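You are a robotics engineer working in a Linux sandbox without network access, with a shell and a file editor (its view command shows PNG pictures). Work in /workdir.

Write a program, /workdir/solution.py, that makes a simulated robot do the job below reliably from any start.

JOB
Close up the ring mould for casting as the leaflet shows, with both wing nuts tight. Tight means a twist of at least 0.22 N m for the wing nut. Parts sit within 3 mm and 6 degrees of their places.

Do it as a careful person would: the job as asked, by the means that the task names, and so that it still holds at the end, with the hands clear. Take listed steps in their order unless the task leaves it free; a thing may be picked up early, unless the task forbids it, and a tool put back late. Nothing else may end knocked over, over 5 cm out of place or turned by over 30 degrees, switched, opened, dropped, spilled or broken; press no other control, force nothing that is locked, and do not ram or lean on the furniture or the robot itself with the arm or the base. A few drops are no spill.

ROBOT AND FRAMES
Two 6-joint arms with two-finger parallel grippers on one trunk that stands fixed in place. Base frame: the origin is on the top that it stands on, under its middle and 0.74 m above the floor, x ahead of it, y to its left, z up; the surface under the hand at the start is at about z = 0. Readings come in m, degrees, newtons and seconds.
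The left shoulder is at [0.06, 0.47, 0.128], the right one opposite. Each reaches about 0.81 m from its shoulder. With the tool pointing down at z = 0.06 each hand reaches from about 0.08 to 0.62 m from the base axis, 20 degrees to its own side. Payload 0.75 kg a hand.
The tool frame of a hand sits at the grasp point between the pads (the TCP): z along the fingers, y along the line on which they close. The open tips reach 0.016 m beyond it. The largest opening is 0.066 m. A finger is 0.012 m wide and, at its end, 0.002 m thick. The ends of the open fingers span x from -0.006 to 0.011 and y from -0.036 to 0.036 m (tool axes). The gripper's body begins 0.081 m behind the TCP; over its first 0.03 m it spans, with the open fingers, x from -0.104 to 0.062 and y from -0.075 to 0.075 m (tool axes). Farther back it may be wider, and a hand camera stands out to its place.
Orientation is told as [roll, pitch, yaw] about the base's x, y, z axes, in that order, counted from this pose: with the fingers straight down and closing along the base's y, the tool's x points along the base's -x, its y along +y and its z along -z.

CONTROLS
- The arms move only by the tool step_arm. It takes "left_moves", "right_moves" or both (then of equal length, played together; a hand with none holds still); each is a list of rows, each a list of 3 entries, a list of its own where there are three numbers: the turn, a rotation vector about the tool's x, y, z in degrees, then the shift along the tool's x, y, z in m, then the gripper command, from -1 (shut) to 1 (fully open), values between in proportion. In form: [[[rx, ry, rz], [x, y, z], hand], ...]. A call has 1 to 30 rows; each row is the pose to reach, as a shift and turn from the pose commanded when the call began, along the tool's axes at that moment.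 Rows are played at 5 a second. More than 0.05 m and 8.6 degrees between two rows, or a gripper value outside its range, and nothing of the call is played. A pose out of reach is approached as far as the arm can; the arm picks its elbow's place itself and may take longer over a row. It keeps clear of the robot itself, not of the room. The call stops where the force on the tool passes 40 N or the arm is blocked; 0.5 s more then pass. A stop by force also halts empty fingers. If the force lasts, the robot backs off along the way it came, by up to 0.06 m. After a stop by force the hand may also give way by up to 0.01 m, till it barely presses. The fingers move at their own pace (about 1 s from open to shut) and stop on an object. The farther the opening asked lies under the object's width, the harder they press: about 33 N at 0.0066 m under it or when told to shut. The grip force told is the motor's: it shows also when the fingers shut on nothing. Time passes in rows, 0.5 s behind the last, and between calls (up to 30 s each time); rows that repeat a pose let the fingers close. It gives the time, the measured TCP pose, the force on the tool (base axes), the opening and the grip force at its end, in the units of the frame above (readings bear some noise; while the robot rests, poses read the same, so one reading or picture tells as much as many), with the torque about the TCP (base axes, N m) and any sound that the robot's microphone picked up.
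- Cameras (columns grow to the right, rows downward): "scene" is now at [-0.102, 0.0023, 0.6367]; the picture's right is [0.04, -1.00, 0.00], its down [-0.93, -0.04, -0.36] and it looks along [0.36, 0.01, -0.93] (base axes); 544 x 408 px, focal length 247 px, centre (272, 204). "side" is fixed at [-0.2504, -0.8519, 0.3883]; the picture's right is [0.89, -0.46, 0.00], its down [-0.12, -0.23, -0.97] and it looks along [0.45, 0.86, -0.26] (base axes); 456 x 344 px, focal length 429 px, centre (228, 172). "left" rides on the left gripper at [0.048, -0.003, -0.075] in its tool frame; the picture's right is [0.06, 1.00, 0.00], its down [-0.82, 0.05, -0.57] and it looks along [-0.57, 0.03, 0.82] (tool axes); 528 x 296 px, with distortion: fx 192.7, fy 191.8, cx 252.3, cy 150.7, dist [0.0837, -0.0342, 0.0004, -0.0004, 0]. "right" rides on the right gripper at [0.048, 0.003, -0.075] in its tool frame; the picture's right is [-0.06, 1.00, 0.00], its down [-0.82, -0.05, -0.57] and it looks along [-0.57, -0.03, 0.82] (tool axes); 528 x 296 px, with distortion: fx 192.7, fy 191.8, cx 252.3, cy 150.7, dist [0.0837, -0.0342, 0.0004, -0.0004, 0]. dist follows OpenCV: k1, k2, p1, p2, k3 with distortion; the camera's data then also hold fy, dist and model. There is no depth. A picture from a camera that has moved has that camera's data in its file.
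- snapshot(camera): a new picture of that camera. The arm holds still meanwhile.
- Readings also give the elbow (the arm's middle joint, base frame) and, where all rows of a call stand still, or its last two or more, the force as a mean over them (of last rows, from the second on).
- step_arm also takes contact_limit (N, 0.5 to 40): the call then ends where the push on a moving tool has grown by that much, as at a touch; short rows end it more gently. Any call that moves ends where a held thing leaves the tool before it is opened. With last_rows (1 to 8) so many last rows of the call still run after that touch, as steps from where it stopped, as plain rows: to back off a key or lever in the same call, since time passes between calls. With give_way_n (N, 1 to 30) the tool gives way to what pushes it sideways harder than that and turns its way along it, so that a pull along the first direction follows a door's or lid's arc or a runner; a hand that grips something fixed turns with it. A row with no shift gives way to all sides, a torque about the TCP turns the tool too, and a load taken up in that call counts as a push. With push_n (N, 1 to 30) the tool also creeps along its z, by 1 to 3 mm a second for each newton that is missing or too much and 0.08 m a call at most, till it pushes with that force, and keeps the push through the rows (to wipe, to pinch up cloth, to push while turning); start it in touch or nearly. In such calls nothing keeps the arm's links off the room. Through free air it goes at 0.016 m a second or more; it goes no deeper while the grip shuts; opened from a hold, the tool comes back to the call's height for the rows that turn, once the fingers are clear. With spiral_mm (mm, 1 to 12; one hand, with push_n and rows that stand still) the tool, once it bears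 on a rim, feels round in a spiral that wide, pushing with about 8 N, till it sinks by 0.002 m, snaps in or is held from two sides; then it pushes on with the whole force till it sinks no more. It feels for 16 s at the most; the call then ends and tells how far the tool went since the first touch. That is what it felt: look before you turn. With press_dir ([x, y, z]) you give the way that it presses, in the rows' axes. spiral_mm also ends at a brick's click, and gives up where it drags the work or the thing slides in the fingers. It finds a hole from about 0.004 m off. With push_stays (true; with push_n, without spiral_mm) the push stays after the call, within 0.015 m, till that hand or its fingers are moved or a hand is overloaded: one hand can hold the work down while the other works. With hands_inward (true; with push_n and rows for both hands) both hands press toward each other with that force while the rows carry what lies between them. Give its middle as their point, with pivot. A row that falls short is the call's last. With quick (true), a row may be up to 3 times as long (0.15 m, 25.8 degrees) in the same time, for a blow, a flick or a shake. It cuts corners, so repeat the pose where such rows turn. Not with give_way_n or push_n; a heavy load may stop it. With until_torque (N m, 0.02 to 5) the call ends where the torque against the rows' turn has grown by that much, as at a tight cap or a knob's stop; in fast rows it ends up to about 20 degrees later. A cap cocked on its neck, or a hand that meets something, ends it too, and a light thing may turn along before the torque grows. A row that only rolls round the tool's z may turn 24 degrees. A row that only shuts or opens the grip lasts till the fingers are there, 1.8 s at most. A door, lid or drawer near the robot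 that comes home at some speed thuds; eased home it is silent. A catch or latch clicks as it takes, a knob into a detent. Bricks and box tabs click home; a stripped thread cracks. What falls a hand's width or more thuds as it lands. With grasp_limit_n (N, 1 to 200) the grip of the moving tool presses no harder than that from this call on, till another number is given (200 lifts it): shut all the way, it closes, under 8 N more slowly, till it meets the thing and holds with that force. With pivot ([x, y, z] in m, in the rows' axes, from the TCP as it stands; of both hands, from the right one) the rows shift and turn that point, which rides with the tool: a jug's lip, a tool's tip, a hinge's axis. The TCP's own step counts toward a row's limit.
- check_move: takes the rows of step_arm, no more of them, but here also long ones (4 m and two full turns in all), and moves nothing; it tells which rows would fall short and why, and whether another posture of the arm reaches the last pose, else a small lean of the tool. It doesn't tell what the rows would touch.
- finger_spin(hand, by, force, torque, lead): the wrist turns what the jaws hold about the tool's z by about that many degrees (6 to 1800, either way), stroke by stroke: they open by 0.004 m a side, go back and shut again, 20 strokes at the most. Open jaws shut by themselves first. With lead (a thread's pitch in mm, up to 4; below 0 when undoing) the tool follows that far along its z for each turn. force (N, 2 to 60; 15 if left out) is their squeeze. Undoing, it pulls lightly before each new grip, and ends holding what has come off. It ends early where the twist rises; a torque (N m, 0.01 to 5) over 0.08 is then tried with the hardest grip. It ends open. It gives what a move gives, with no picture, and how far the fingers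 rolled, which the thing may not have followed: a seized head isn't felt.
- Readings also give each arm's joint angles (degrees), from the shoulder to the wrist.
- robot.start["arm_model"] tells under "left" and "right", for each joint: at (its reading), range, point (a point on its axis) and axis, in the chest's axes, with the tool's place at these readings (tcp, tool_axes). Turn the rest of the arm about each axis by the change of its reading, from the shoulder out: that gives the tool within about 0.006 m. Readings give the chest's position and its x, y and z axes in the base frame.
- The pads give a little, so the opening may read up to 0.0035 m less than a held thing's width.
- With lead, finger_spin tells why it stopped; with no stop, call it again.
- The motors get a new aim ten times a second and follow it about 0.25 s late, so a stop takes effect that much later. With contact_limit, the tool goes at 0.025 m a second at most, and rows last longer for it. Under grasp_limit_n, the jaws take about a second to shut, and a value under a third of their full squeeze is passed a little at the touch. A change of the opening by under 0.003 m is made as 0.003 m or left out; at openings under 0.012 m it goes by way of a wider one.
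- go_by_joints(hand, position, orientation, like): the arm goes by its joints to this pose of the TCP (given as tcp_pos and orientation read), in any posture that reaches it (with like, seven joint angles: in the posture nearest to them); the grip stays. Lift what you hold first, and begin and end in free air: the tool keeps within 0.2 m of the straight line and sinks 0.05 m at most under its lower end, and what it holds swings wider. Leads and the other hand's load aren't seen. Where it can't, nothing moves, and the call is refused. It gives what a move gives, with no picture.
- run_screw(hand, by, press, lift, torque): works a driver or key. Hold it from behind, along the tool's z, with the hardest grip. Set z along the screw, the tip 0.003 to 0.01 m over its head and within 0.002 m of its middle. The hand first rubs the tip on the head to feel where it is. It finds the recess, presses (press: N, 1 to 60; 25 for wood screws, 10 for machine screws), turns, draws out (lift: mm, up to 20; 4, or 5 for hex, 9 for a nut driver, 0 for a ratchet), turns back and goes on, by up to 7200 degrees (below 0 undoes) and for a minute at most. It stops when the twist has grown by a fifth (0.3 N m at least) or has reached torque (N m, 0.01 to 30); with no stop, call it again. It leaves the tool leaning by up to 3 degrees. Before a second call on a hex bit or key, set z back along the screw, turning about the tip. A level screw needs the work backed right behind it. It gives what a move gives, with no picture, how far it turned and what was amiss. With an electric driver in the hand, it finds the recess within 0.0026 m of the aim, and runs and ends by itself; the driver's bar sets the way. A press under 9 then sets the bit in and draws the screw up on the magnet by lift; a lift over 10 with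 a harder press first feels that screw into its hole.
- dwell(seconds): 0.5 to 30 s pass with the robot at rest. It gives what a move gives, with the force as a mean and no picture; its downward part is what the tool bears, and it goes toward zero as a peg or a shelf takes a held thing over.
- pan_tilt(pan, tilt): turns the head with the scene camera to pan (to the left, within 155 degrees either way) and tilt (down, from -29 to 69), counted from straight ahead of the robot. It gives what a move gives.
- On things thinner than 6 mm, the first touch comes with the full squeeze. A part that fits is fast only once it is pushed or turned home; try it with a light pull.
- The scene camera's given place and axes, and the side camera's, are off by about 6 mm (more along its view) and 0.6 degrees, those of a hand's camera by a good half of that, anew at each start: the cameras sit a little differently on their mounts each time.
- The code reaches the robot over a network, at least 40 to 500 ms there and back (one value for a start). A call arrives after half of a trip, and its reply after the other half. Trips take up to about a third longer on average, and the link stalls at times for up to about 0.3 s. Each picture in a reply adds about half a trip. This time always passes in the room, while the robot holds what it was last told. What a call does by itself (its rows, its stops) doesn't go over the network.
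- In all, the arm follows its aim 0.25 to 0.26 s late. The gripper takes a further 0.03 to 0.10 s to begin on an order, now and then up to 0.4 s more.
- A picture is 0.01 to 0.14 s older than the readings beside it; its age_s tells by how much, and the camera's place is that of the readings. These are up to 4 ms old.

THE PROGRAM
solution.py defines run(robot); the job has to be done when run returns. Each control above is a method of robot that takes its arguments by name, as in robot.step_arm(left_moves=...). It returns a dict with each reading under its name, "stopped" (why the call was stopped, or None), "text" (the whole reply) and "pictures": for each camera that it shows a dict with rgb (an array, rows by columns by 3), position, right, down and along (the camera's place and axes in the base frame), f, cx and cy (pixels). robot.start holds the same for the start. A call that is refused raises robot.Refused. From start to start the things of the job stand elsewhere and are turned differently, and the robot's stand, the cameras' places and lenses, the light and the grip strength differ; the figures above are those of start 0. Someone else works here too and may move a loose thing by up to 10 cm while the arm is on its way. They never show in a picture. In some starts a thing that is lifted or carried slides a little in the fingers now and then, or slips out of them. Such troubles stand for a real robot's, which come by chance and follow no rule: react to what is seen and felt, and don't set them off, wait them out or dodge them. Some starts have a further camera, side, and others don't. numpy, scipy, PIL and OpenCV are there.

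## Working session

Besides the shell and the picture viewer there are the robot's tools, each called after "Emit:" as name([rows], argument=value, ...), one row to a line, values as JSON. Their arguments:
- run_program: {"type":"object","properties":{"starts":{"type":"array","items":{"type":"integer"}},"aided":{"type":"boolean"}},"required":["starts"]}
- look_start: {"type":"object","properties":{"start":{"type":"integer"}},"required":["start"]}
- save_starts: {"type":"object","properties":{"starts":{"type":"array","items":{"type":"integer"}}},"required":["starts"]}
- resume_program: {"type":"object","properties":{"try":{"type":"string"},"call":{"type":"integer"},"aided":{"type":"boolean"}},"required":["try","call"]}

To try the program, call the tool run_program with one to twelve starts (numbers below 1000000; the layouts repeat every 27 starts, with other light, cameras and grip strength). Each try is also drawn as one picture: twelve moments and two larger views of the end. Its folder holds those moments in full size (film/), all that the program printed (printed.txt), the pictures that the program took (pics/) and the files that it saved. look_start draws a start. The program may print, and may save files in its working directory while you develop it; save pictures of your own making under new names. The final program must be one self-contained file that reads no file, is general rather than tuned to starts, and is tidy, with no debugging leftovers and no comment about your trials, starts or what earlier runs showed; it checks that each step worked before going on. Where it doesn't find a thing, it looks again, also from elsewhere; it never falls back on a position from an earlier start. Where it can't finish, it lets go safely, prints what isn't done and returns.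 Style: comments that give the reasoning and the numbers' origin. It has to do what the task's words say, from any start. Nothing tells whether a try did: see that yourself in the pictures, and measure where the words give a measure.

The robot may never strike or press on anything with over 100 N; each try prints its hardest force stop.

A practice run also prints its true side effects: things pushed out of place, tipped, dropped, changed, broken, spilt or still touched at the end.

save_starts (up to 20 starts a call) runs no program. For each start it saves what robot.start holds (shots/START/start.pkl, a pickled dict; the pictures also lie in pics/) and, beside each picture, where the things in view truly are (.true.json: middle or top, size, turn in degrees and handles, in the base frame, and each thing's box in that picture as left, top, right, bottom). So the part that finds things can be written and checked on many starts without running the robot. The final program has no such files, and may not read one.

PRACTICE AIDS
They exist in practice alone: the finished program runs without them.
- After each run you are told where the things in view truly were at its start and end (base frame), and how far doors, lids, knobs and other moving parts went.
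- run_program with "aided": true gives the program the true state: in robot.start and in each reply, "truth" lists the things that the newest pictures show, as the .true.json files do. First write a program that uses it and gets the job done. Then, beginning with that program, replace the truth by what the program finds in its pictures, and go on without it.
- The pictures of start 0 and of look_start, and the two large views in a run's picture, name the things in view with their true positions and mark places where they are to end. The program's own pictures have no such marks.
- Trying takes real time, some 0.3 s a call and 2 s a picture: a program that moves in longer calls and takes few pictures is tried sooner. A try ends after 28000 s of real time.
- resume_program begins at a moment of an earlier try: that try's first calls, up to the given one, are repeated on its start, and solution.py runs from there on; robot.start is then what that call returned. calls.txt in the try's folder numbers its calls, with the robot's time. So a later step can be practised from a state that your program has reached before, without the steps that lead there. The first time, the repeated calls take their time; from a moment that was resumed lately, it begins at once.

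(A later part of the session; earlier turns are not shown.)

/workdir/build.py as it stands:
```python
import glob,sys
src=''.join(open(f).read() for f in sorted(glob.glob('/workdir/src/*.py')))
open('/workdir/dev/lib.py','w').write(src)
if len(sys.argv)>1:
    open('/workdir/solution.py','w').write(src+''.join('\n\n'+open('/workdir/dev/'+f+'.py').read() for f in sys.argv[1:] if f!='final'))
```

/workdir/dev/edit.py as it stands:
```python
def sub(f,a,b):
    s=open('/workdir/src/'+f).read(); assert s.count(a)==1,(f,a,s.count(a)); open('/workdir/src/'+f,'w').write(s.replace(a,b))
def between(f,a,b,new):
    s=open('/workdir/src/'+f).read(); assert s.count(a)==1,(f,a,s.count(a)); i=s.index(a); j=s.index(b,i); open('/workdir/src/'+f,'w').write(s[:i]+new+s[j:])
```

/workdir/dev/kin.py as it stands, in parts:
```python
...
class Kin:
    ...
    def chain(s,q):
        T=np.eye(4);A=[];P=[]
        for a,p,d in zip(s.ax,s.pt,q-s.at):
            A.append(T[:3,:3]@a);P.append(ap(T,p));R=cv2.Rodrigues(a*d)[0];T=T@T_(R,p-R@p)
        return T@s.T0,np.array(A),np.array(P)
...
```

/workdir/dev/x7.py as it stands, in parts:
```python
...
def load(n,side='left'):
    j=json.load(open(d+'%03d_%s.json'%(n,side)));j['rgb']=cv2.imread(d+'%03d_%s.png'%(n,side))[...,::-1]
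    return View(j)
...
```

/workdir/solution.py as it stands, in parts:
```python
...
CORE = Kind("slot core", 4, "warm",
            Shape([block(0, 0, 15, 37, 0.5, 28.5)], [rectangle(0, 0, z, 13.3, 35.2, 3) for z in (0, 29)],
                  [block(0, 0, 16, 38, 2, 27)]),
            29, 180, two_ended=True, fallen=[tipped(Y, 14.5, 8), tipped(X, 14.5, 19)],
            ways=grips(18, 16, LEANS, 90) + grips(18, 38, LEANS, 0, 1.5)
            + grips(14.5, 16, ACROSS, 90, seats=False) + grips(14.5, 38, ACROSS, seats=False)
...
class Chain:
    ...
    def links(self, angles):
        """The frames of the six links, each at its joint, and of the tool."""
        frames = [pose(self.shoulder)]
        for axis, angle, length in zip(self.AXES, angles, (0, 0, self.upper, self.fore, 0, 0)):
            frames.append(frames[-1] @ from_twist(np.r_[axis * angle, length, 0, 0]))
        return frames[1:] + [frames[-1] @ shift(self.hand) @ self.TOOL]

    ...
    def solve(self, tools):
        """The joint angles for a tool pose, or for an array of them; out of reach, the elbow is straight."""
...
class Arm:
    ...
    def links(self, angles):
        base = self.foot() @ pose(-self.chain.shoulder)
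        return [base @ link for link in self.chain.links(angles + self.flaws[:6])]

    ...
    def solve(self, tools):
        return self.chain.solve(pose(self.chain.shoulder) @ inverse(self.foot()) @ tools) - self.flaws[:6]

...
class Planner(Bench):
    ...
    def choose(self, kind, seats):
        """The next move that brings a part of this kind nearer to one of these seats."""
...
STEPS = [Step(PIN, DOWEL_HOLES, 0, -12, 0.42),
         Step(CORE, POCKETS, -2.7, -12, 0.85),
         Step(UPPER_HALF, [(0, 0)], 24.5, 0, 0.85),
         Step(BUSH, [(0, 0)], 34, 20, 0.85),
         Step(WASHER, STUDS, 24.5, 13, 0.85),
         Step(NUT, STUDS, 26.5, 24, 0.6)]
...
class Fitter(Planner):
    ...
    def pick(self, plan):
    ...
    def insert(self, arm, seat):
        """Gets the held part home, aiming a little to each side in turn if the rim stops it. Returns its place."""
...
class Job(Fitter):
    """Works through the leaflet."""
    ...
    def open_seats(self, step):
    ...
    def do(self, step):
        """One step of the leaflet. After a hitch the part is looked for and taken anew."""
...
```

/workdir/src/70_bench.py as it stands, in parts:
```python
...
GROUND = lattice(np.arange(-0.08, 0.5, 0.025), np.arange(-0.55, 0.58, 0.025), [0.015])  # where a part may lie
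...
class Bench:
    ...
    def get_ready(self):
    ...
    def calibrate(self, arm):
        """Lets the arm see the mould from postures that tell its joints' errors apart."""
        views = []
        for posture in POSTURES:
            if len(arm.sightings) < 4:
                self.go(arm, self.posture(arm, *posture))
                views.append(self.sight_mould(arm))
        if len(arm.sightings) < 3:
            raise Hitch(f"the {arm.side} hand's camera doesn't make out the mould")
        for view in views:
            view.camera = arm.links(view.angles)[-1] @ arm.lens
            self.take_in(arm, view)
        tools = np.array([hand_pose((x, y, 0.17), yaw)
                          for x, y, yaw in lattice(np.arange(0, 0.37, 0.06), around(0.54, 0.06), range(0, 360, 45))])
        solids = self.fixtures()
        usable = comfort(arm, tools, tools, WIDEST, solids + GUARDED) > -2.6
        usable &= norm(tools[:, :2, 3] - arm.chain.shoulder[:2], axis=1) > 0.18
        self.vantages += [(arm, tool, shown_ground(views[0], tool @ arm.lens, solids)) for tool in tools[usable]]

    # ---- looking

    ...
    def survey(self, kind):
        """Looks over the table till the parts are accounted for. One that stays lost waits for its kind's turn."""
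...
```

View /workdir/runs/056_start5424/film.png

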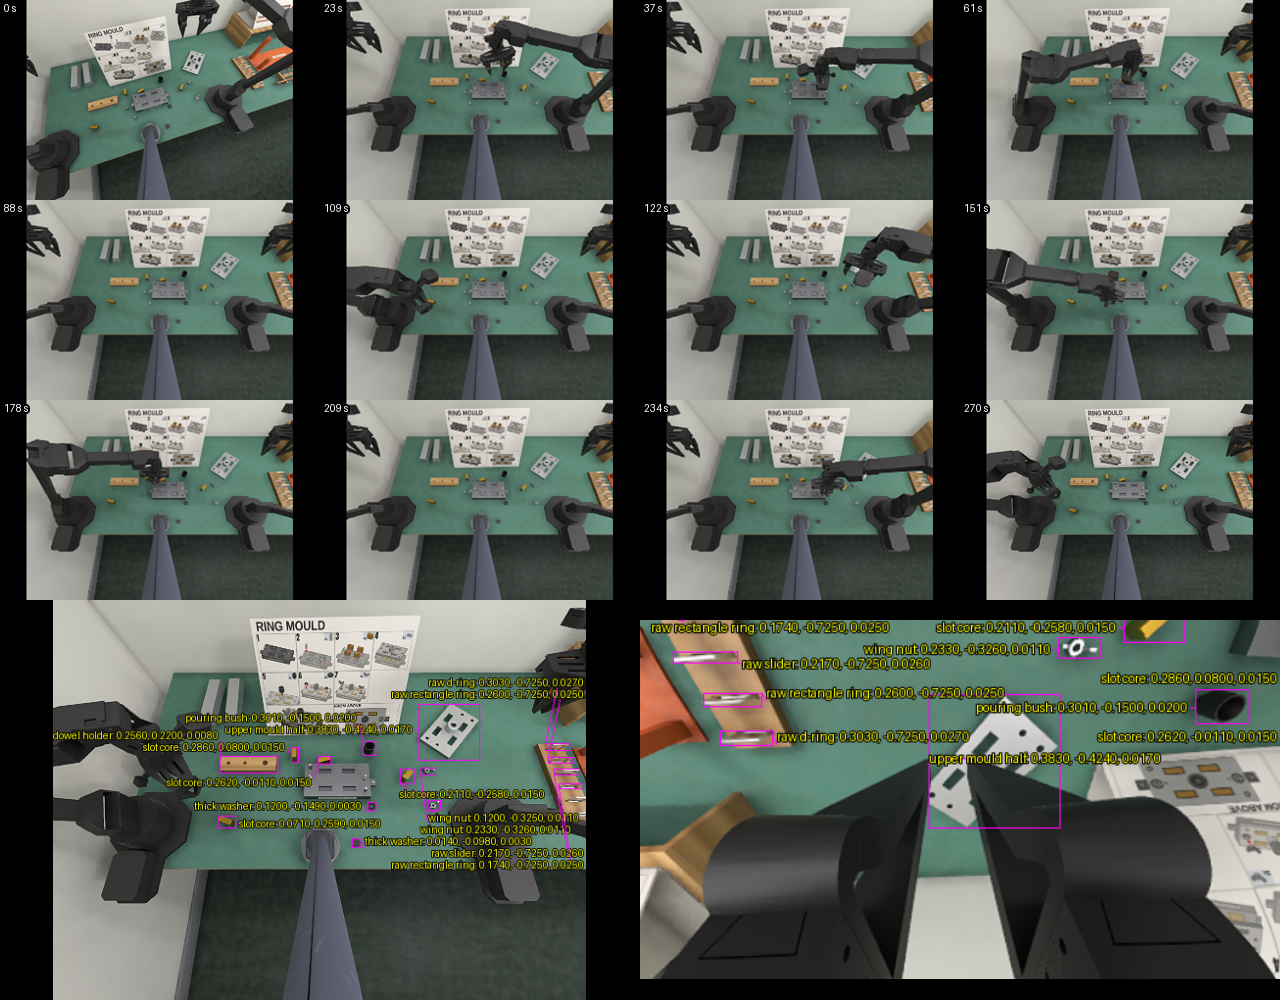

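```bash
cd /workdir && python3 - <<'E'
import sys; sys.path.insert(0,'dev')
from edit import *
sub('70_bench.py','''        usable &= norm(tools[:, :2, 3] - arm.chain.shoulder[:2], axis=1) > 0.18
''','''        usable &= norm(tools[:, :2, 3] - arm.chain.shoulder[:2], axis=1) > 0.18
        # A folded arm sticks its elbow out, and a wall may stand right beside the table: 8 cm from the shoulder is safe.
        usable &= [abs(arm.chain.links(angles)[2][1, 3]) < 0.55 for angles in arm.chain.solve(tools)]
''')
sub('70_bench.py','''and a wall may stand right beside the table: 8 cm from the shoulder is safe.''','''and a wall may stand beside the table: 8 cm past the shoulder at most.''')
E
python3 build.py; cat > dev/x20.py <<'E'
from tools import *
class R: pass
for p in ('runs/046_start2724/cp','runs/046_start3011/cp'):
    S=pickle.load(open(sorted(glob.glob(p+'/*.pkl'))[0],'rb'));r=R();r.start=S['start'];job=Job(r)
    e=np.array([abs(job.arms[i].chain.links(job.arms[i].chain.solve(t))[2][1,3]) for i,t,w in S['vantages']]);W=np.array([w for _,_,w in S['vantages']],float)
    a,b=W.max(0),W[e<0.55].max(0);print(len(e),'dropped',(e>=0.55).sum(),sorted({(round(t[0,3],2),round(t[1,3],2),round(x,3)) for (i,t,w),x in zip(S['vantages'],e) if x>0.535}))
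    print('ground places seen well: before',(a>0.5).sum(),'after',(b>0.5).sum(),'lost',GROUND[(a>0.5)&(b<=0.5)][:,:2].tolist())
E
python3 dev/x20.py; cat > dev/n13.py <<'E'
def main(robot):
    now=dict(robot.start);S=pickle.load(open('/workdir/shots/5424/start.pkl','rb'))
    robot.start={**S,**{k:v for k,v in now.items() if k!='pictures'}};robot.start['pictures']=S['pictures']
    job=Job(robot);job.get_ready();job.do(STEPS[0])
    for _ in range(4):
        try: job.survey(CORE);job.pick(job.choose(CORE,job.open_seats(STEPS[1])));break
        except Hitch as h: print('hitch',h)
    R=[r for n,k,r in robot.L if isinstance(r,dict) and 'left_elbow' in r]
    print('held',job.held and job.held.kind.name,'fitted',len(job.fitted),'elbow',max(r['left_elbow'][1] for r in R),'leant',sum('leant' in r['text'] for r in R),'stopped',sum(bool(r['stopped']) for r in R))
E
python3 build.py final; cp solution.py keep/final_v5.py; awk 'length>120' solution.py; diff keep/final_v4.py solution.py; python3 build.py rec hooks n13
```

```text
673 dropped 28 [(np.float64(0.0), np.float64(-0.3), np.float64(0.58)), (np.float64(0.0), np.float64(0.3), np.float64(0.58)), (np.float64(0.12), np.float64(-0.3), np.float64(0.58)), (np.float64(0.12), np.float64(0.3), np.float64(0.58)), (np.float64(0.18), np.float64(-0.3), np.float64(0.542)), (np.float64(0.18), np.float64(0.3), np.float64(0.541))]
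ground places seen well: before 797 after 797 lost []
670 dropped 28 [(np.float64(0.0), np.float64(-0.3), np.float64(0.58)), (np.float64(0.0), np.float64(0.3), np.float64(0.58)), (np.float64(0.12), np.float64(-0.3), np.float64(0.58)), (np.float64(0.12), np.float64(0.3), np.float64(0.58)), (np.float64(0.18), np.float64(-0.3), np.float64(0.541)), (np.float64(0.18), np.float64(0.3), np.float64(0.541))]
ground places seen well: before 798 after 798 lost []
1449a1450,1451
>         # A folded arm sticks its elbow out, and a wall may stand beside the table: 8 cm past the shoulder at most.
>         usable &= [abs(arm.chain.links(angles)[2][1, 3]) < 0.55 for angles in arm.chain.solve(tools)]
```

Emit:
save_starts(starts=[5424])

```text
shots/5424: start.pkl, pics/000_scene.true.json, pics/000_right.true.json, pics/000_left.true.json, pics/000_side.true.json
```

```bash
cd /workdir && cp solution.py keep/dev_last.py && diff keep/final_v4.py keep/final_v5.py; ls -la keep/final_v*.py solution.py; ls shots/5424
```

```text
1449a1450,1451
>         # A folded arm sticks its elbow out, and a wall may stand beside the table: 8 cm past the shoulder at most.
>         usable &= [abs(arm.chain.links(angles)[2][1, 3]) < 0.55 for angles in arm.chain.solve(tools)]
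-rw-r--r-- 1 agent agent 110664 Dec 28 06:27 keep/final_v1.py
-rw-r--r-- 1 agent agent 112088 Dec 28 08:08 keep/final_v2.py
-rw-r--r-- 1 agent agent 114545 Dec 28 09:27 keep/final_v3.py
-rw-r--r-- 1 agent agent 114648 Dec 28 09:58 keep/final_v4.py
-rw-r--r-- 1 agent agent 114866 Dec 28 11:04 keep/final_v5.py
-rw-r--r-- 1 agent agent 124696 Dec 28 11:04 solution.py
pics
start.pkl
```

```bash
cd /workdir && (nohup sh -c 'sleep 420; cp /workdir/keep/final_v5.py /workdir/solution.py' >/dev/null 2>&1 &)
```

```text
(no output)
```

Emit:
resume_program(try="055_start5424", call=1)

```text
start 5424: the program ran to its end; ended at 318 s after 136 calls; force stops 0; side effects: md core0 is still touched; picture: runs/058_start5424/film.png
truly, at the start (base frame, m): dowel pin middle [0.112, 0.056, 0.016], turned -37.0 degrees; slot core middle [0.286, 0.08, 0.015], turned -180.0 degrees; slot core middle [0.262, -0.011, 0.015], turned -74.0 degrees; slot core middle [0.124, 0.278, 0.015], turned 72.0 degrees; slot core middle [0.211, -0.258, 0.015], turned -44.0 degrees; upper mould half middle [0.383, -0.424, 0.017], turned -42.0 degrees; pouring bush middle [0.301, -0.15, 0.02], turned -110.0 degrees; thick washer middle [0.014, -0.098, 0.003], turned -176.0 degrees; thick washer middle [0.12, -0.149, 0.003], turned -148.0 degrees; wing nut middle [0.12, -0.325, 0.011], turned 126.0 degrees; wing nut middle [0.233, -0.326, 0.011], turned 80.0 degrees; aluminium ingot middle [0.496, 0.37, 0.016], turned -2.0 degrees; aluminium ingot middle [0.501, 0.295, 0.016], turned 3.0 degrees; dowel holder middle [0.256, 0.22, 0.008], turned -90.0 degrees; mould leaflet middle [0.466, -0.039, 0.133], turned -88.0 degrees
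truly, at the end (base frame, m): dowel pin middle [0.233, 0.029, 0.028], turned -22.0 degrees; slot core middle [0.286, 0.08, 0.053], turned -179.0 degrees; slot core middle [0.262, -0.011, 0.015], turned -74.0 degrees; slot core middle [0.124, 0.278, 0.015], turned 72.0 degrees; slot core middle [0.158, -0.278, 0.015], turned -45.0 degrees; upper mould half middle [0.383, -0.424, 0.017], turned -42.0 degrees; pouring bush middle [0.301, -0.15, 0.02], turned -110.0 degrees; thick washer middle [0.014, -0.098, 0.003], turned -176.0 degrees; thick washer middle [0.12, -0.149, 0.003], turned -148.0 degrees; wing nut middle [0.12, -0.325, 0.011], turned 126.0 degrees; wing nut middle [0.233, -0.326, 0.011], turned 80.0 degrees; dowel holder middle [0.256, 0.22, 0.008], turned -90.0 degrees; mould leaflet middle [0.466, -0.039, 0.133], turned -88.0 degrees; aluminium ingot middle [0.501, 0.295, 0.016], turned 3.0 degrees; raw rectangle ring middle [0.26, -0.725, 0.025], turned -90.0 degrees; raw d-ring middle [0.303, -0.725, 0.027], turned -90.0 degrees
hitch the slot core isn't where it was
held slot core fitted 2 elbow 0.496 leant 0 stopped 0
```

```bash
cd /workdir && cp keep/final_v5.py solution.py && cmp solution.py keep/final_v5.py && python3 -m py_compile solution.py
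```

```text
(no output)
```

View /workdir/runs/058_start5424/film.png

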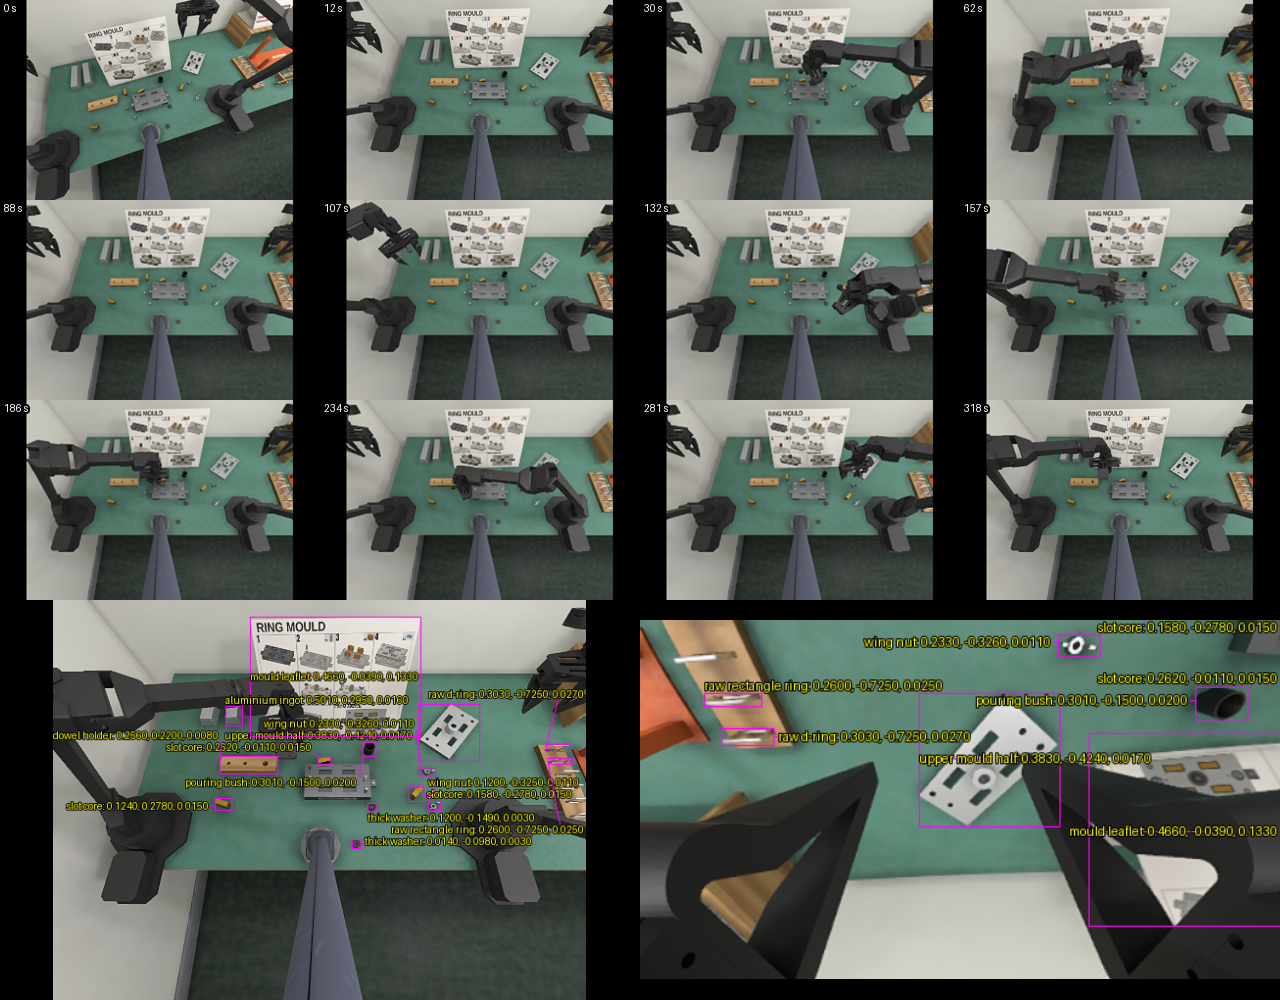

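```bash
cd /workdir && pkill -f 'sleep 420' ; cmp solution.py keep/final_v5.py && echo same_as_v5; grep -nE "open\(|pickle|imwrite|np\.save|np\.load|truth|start ?[0-9]{3,}|TODO|DEBUG" solution.py | head; grep -nE "^(import|from) " solution.py; python3 -c "import solution; print(callable(solution.run))"; wc -l solution.py; cat runs/058_start5424/printed.txt | tail -5
```

```text
same_as_v5
15:import itertools
16:from typing import NamedTuple
18:import cv2
19:import numpy as np
20:from numpy.linalg import norm
21:from scipy.linalg import block_diag
22:from scipy.ndimage import distance_transform_edt, gaussian_filter1d
23:from scipy.spatial.transform import Rotation
True
2199 solution.py
hitch the slot core isn't where it was
held slot core fitted 2 elbow 0.496 leant 0 stopped 0
```

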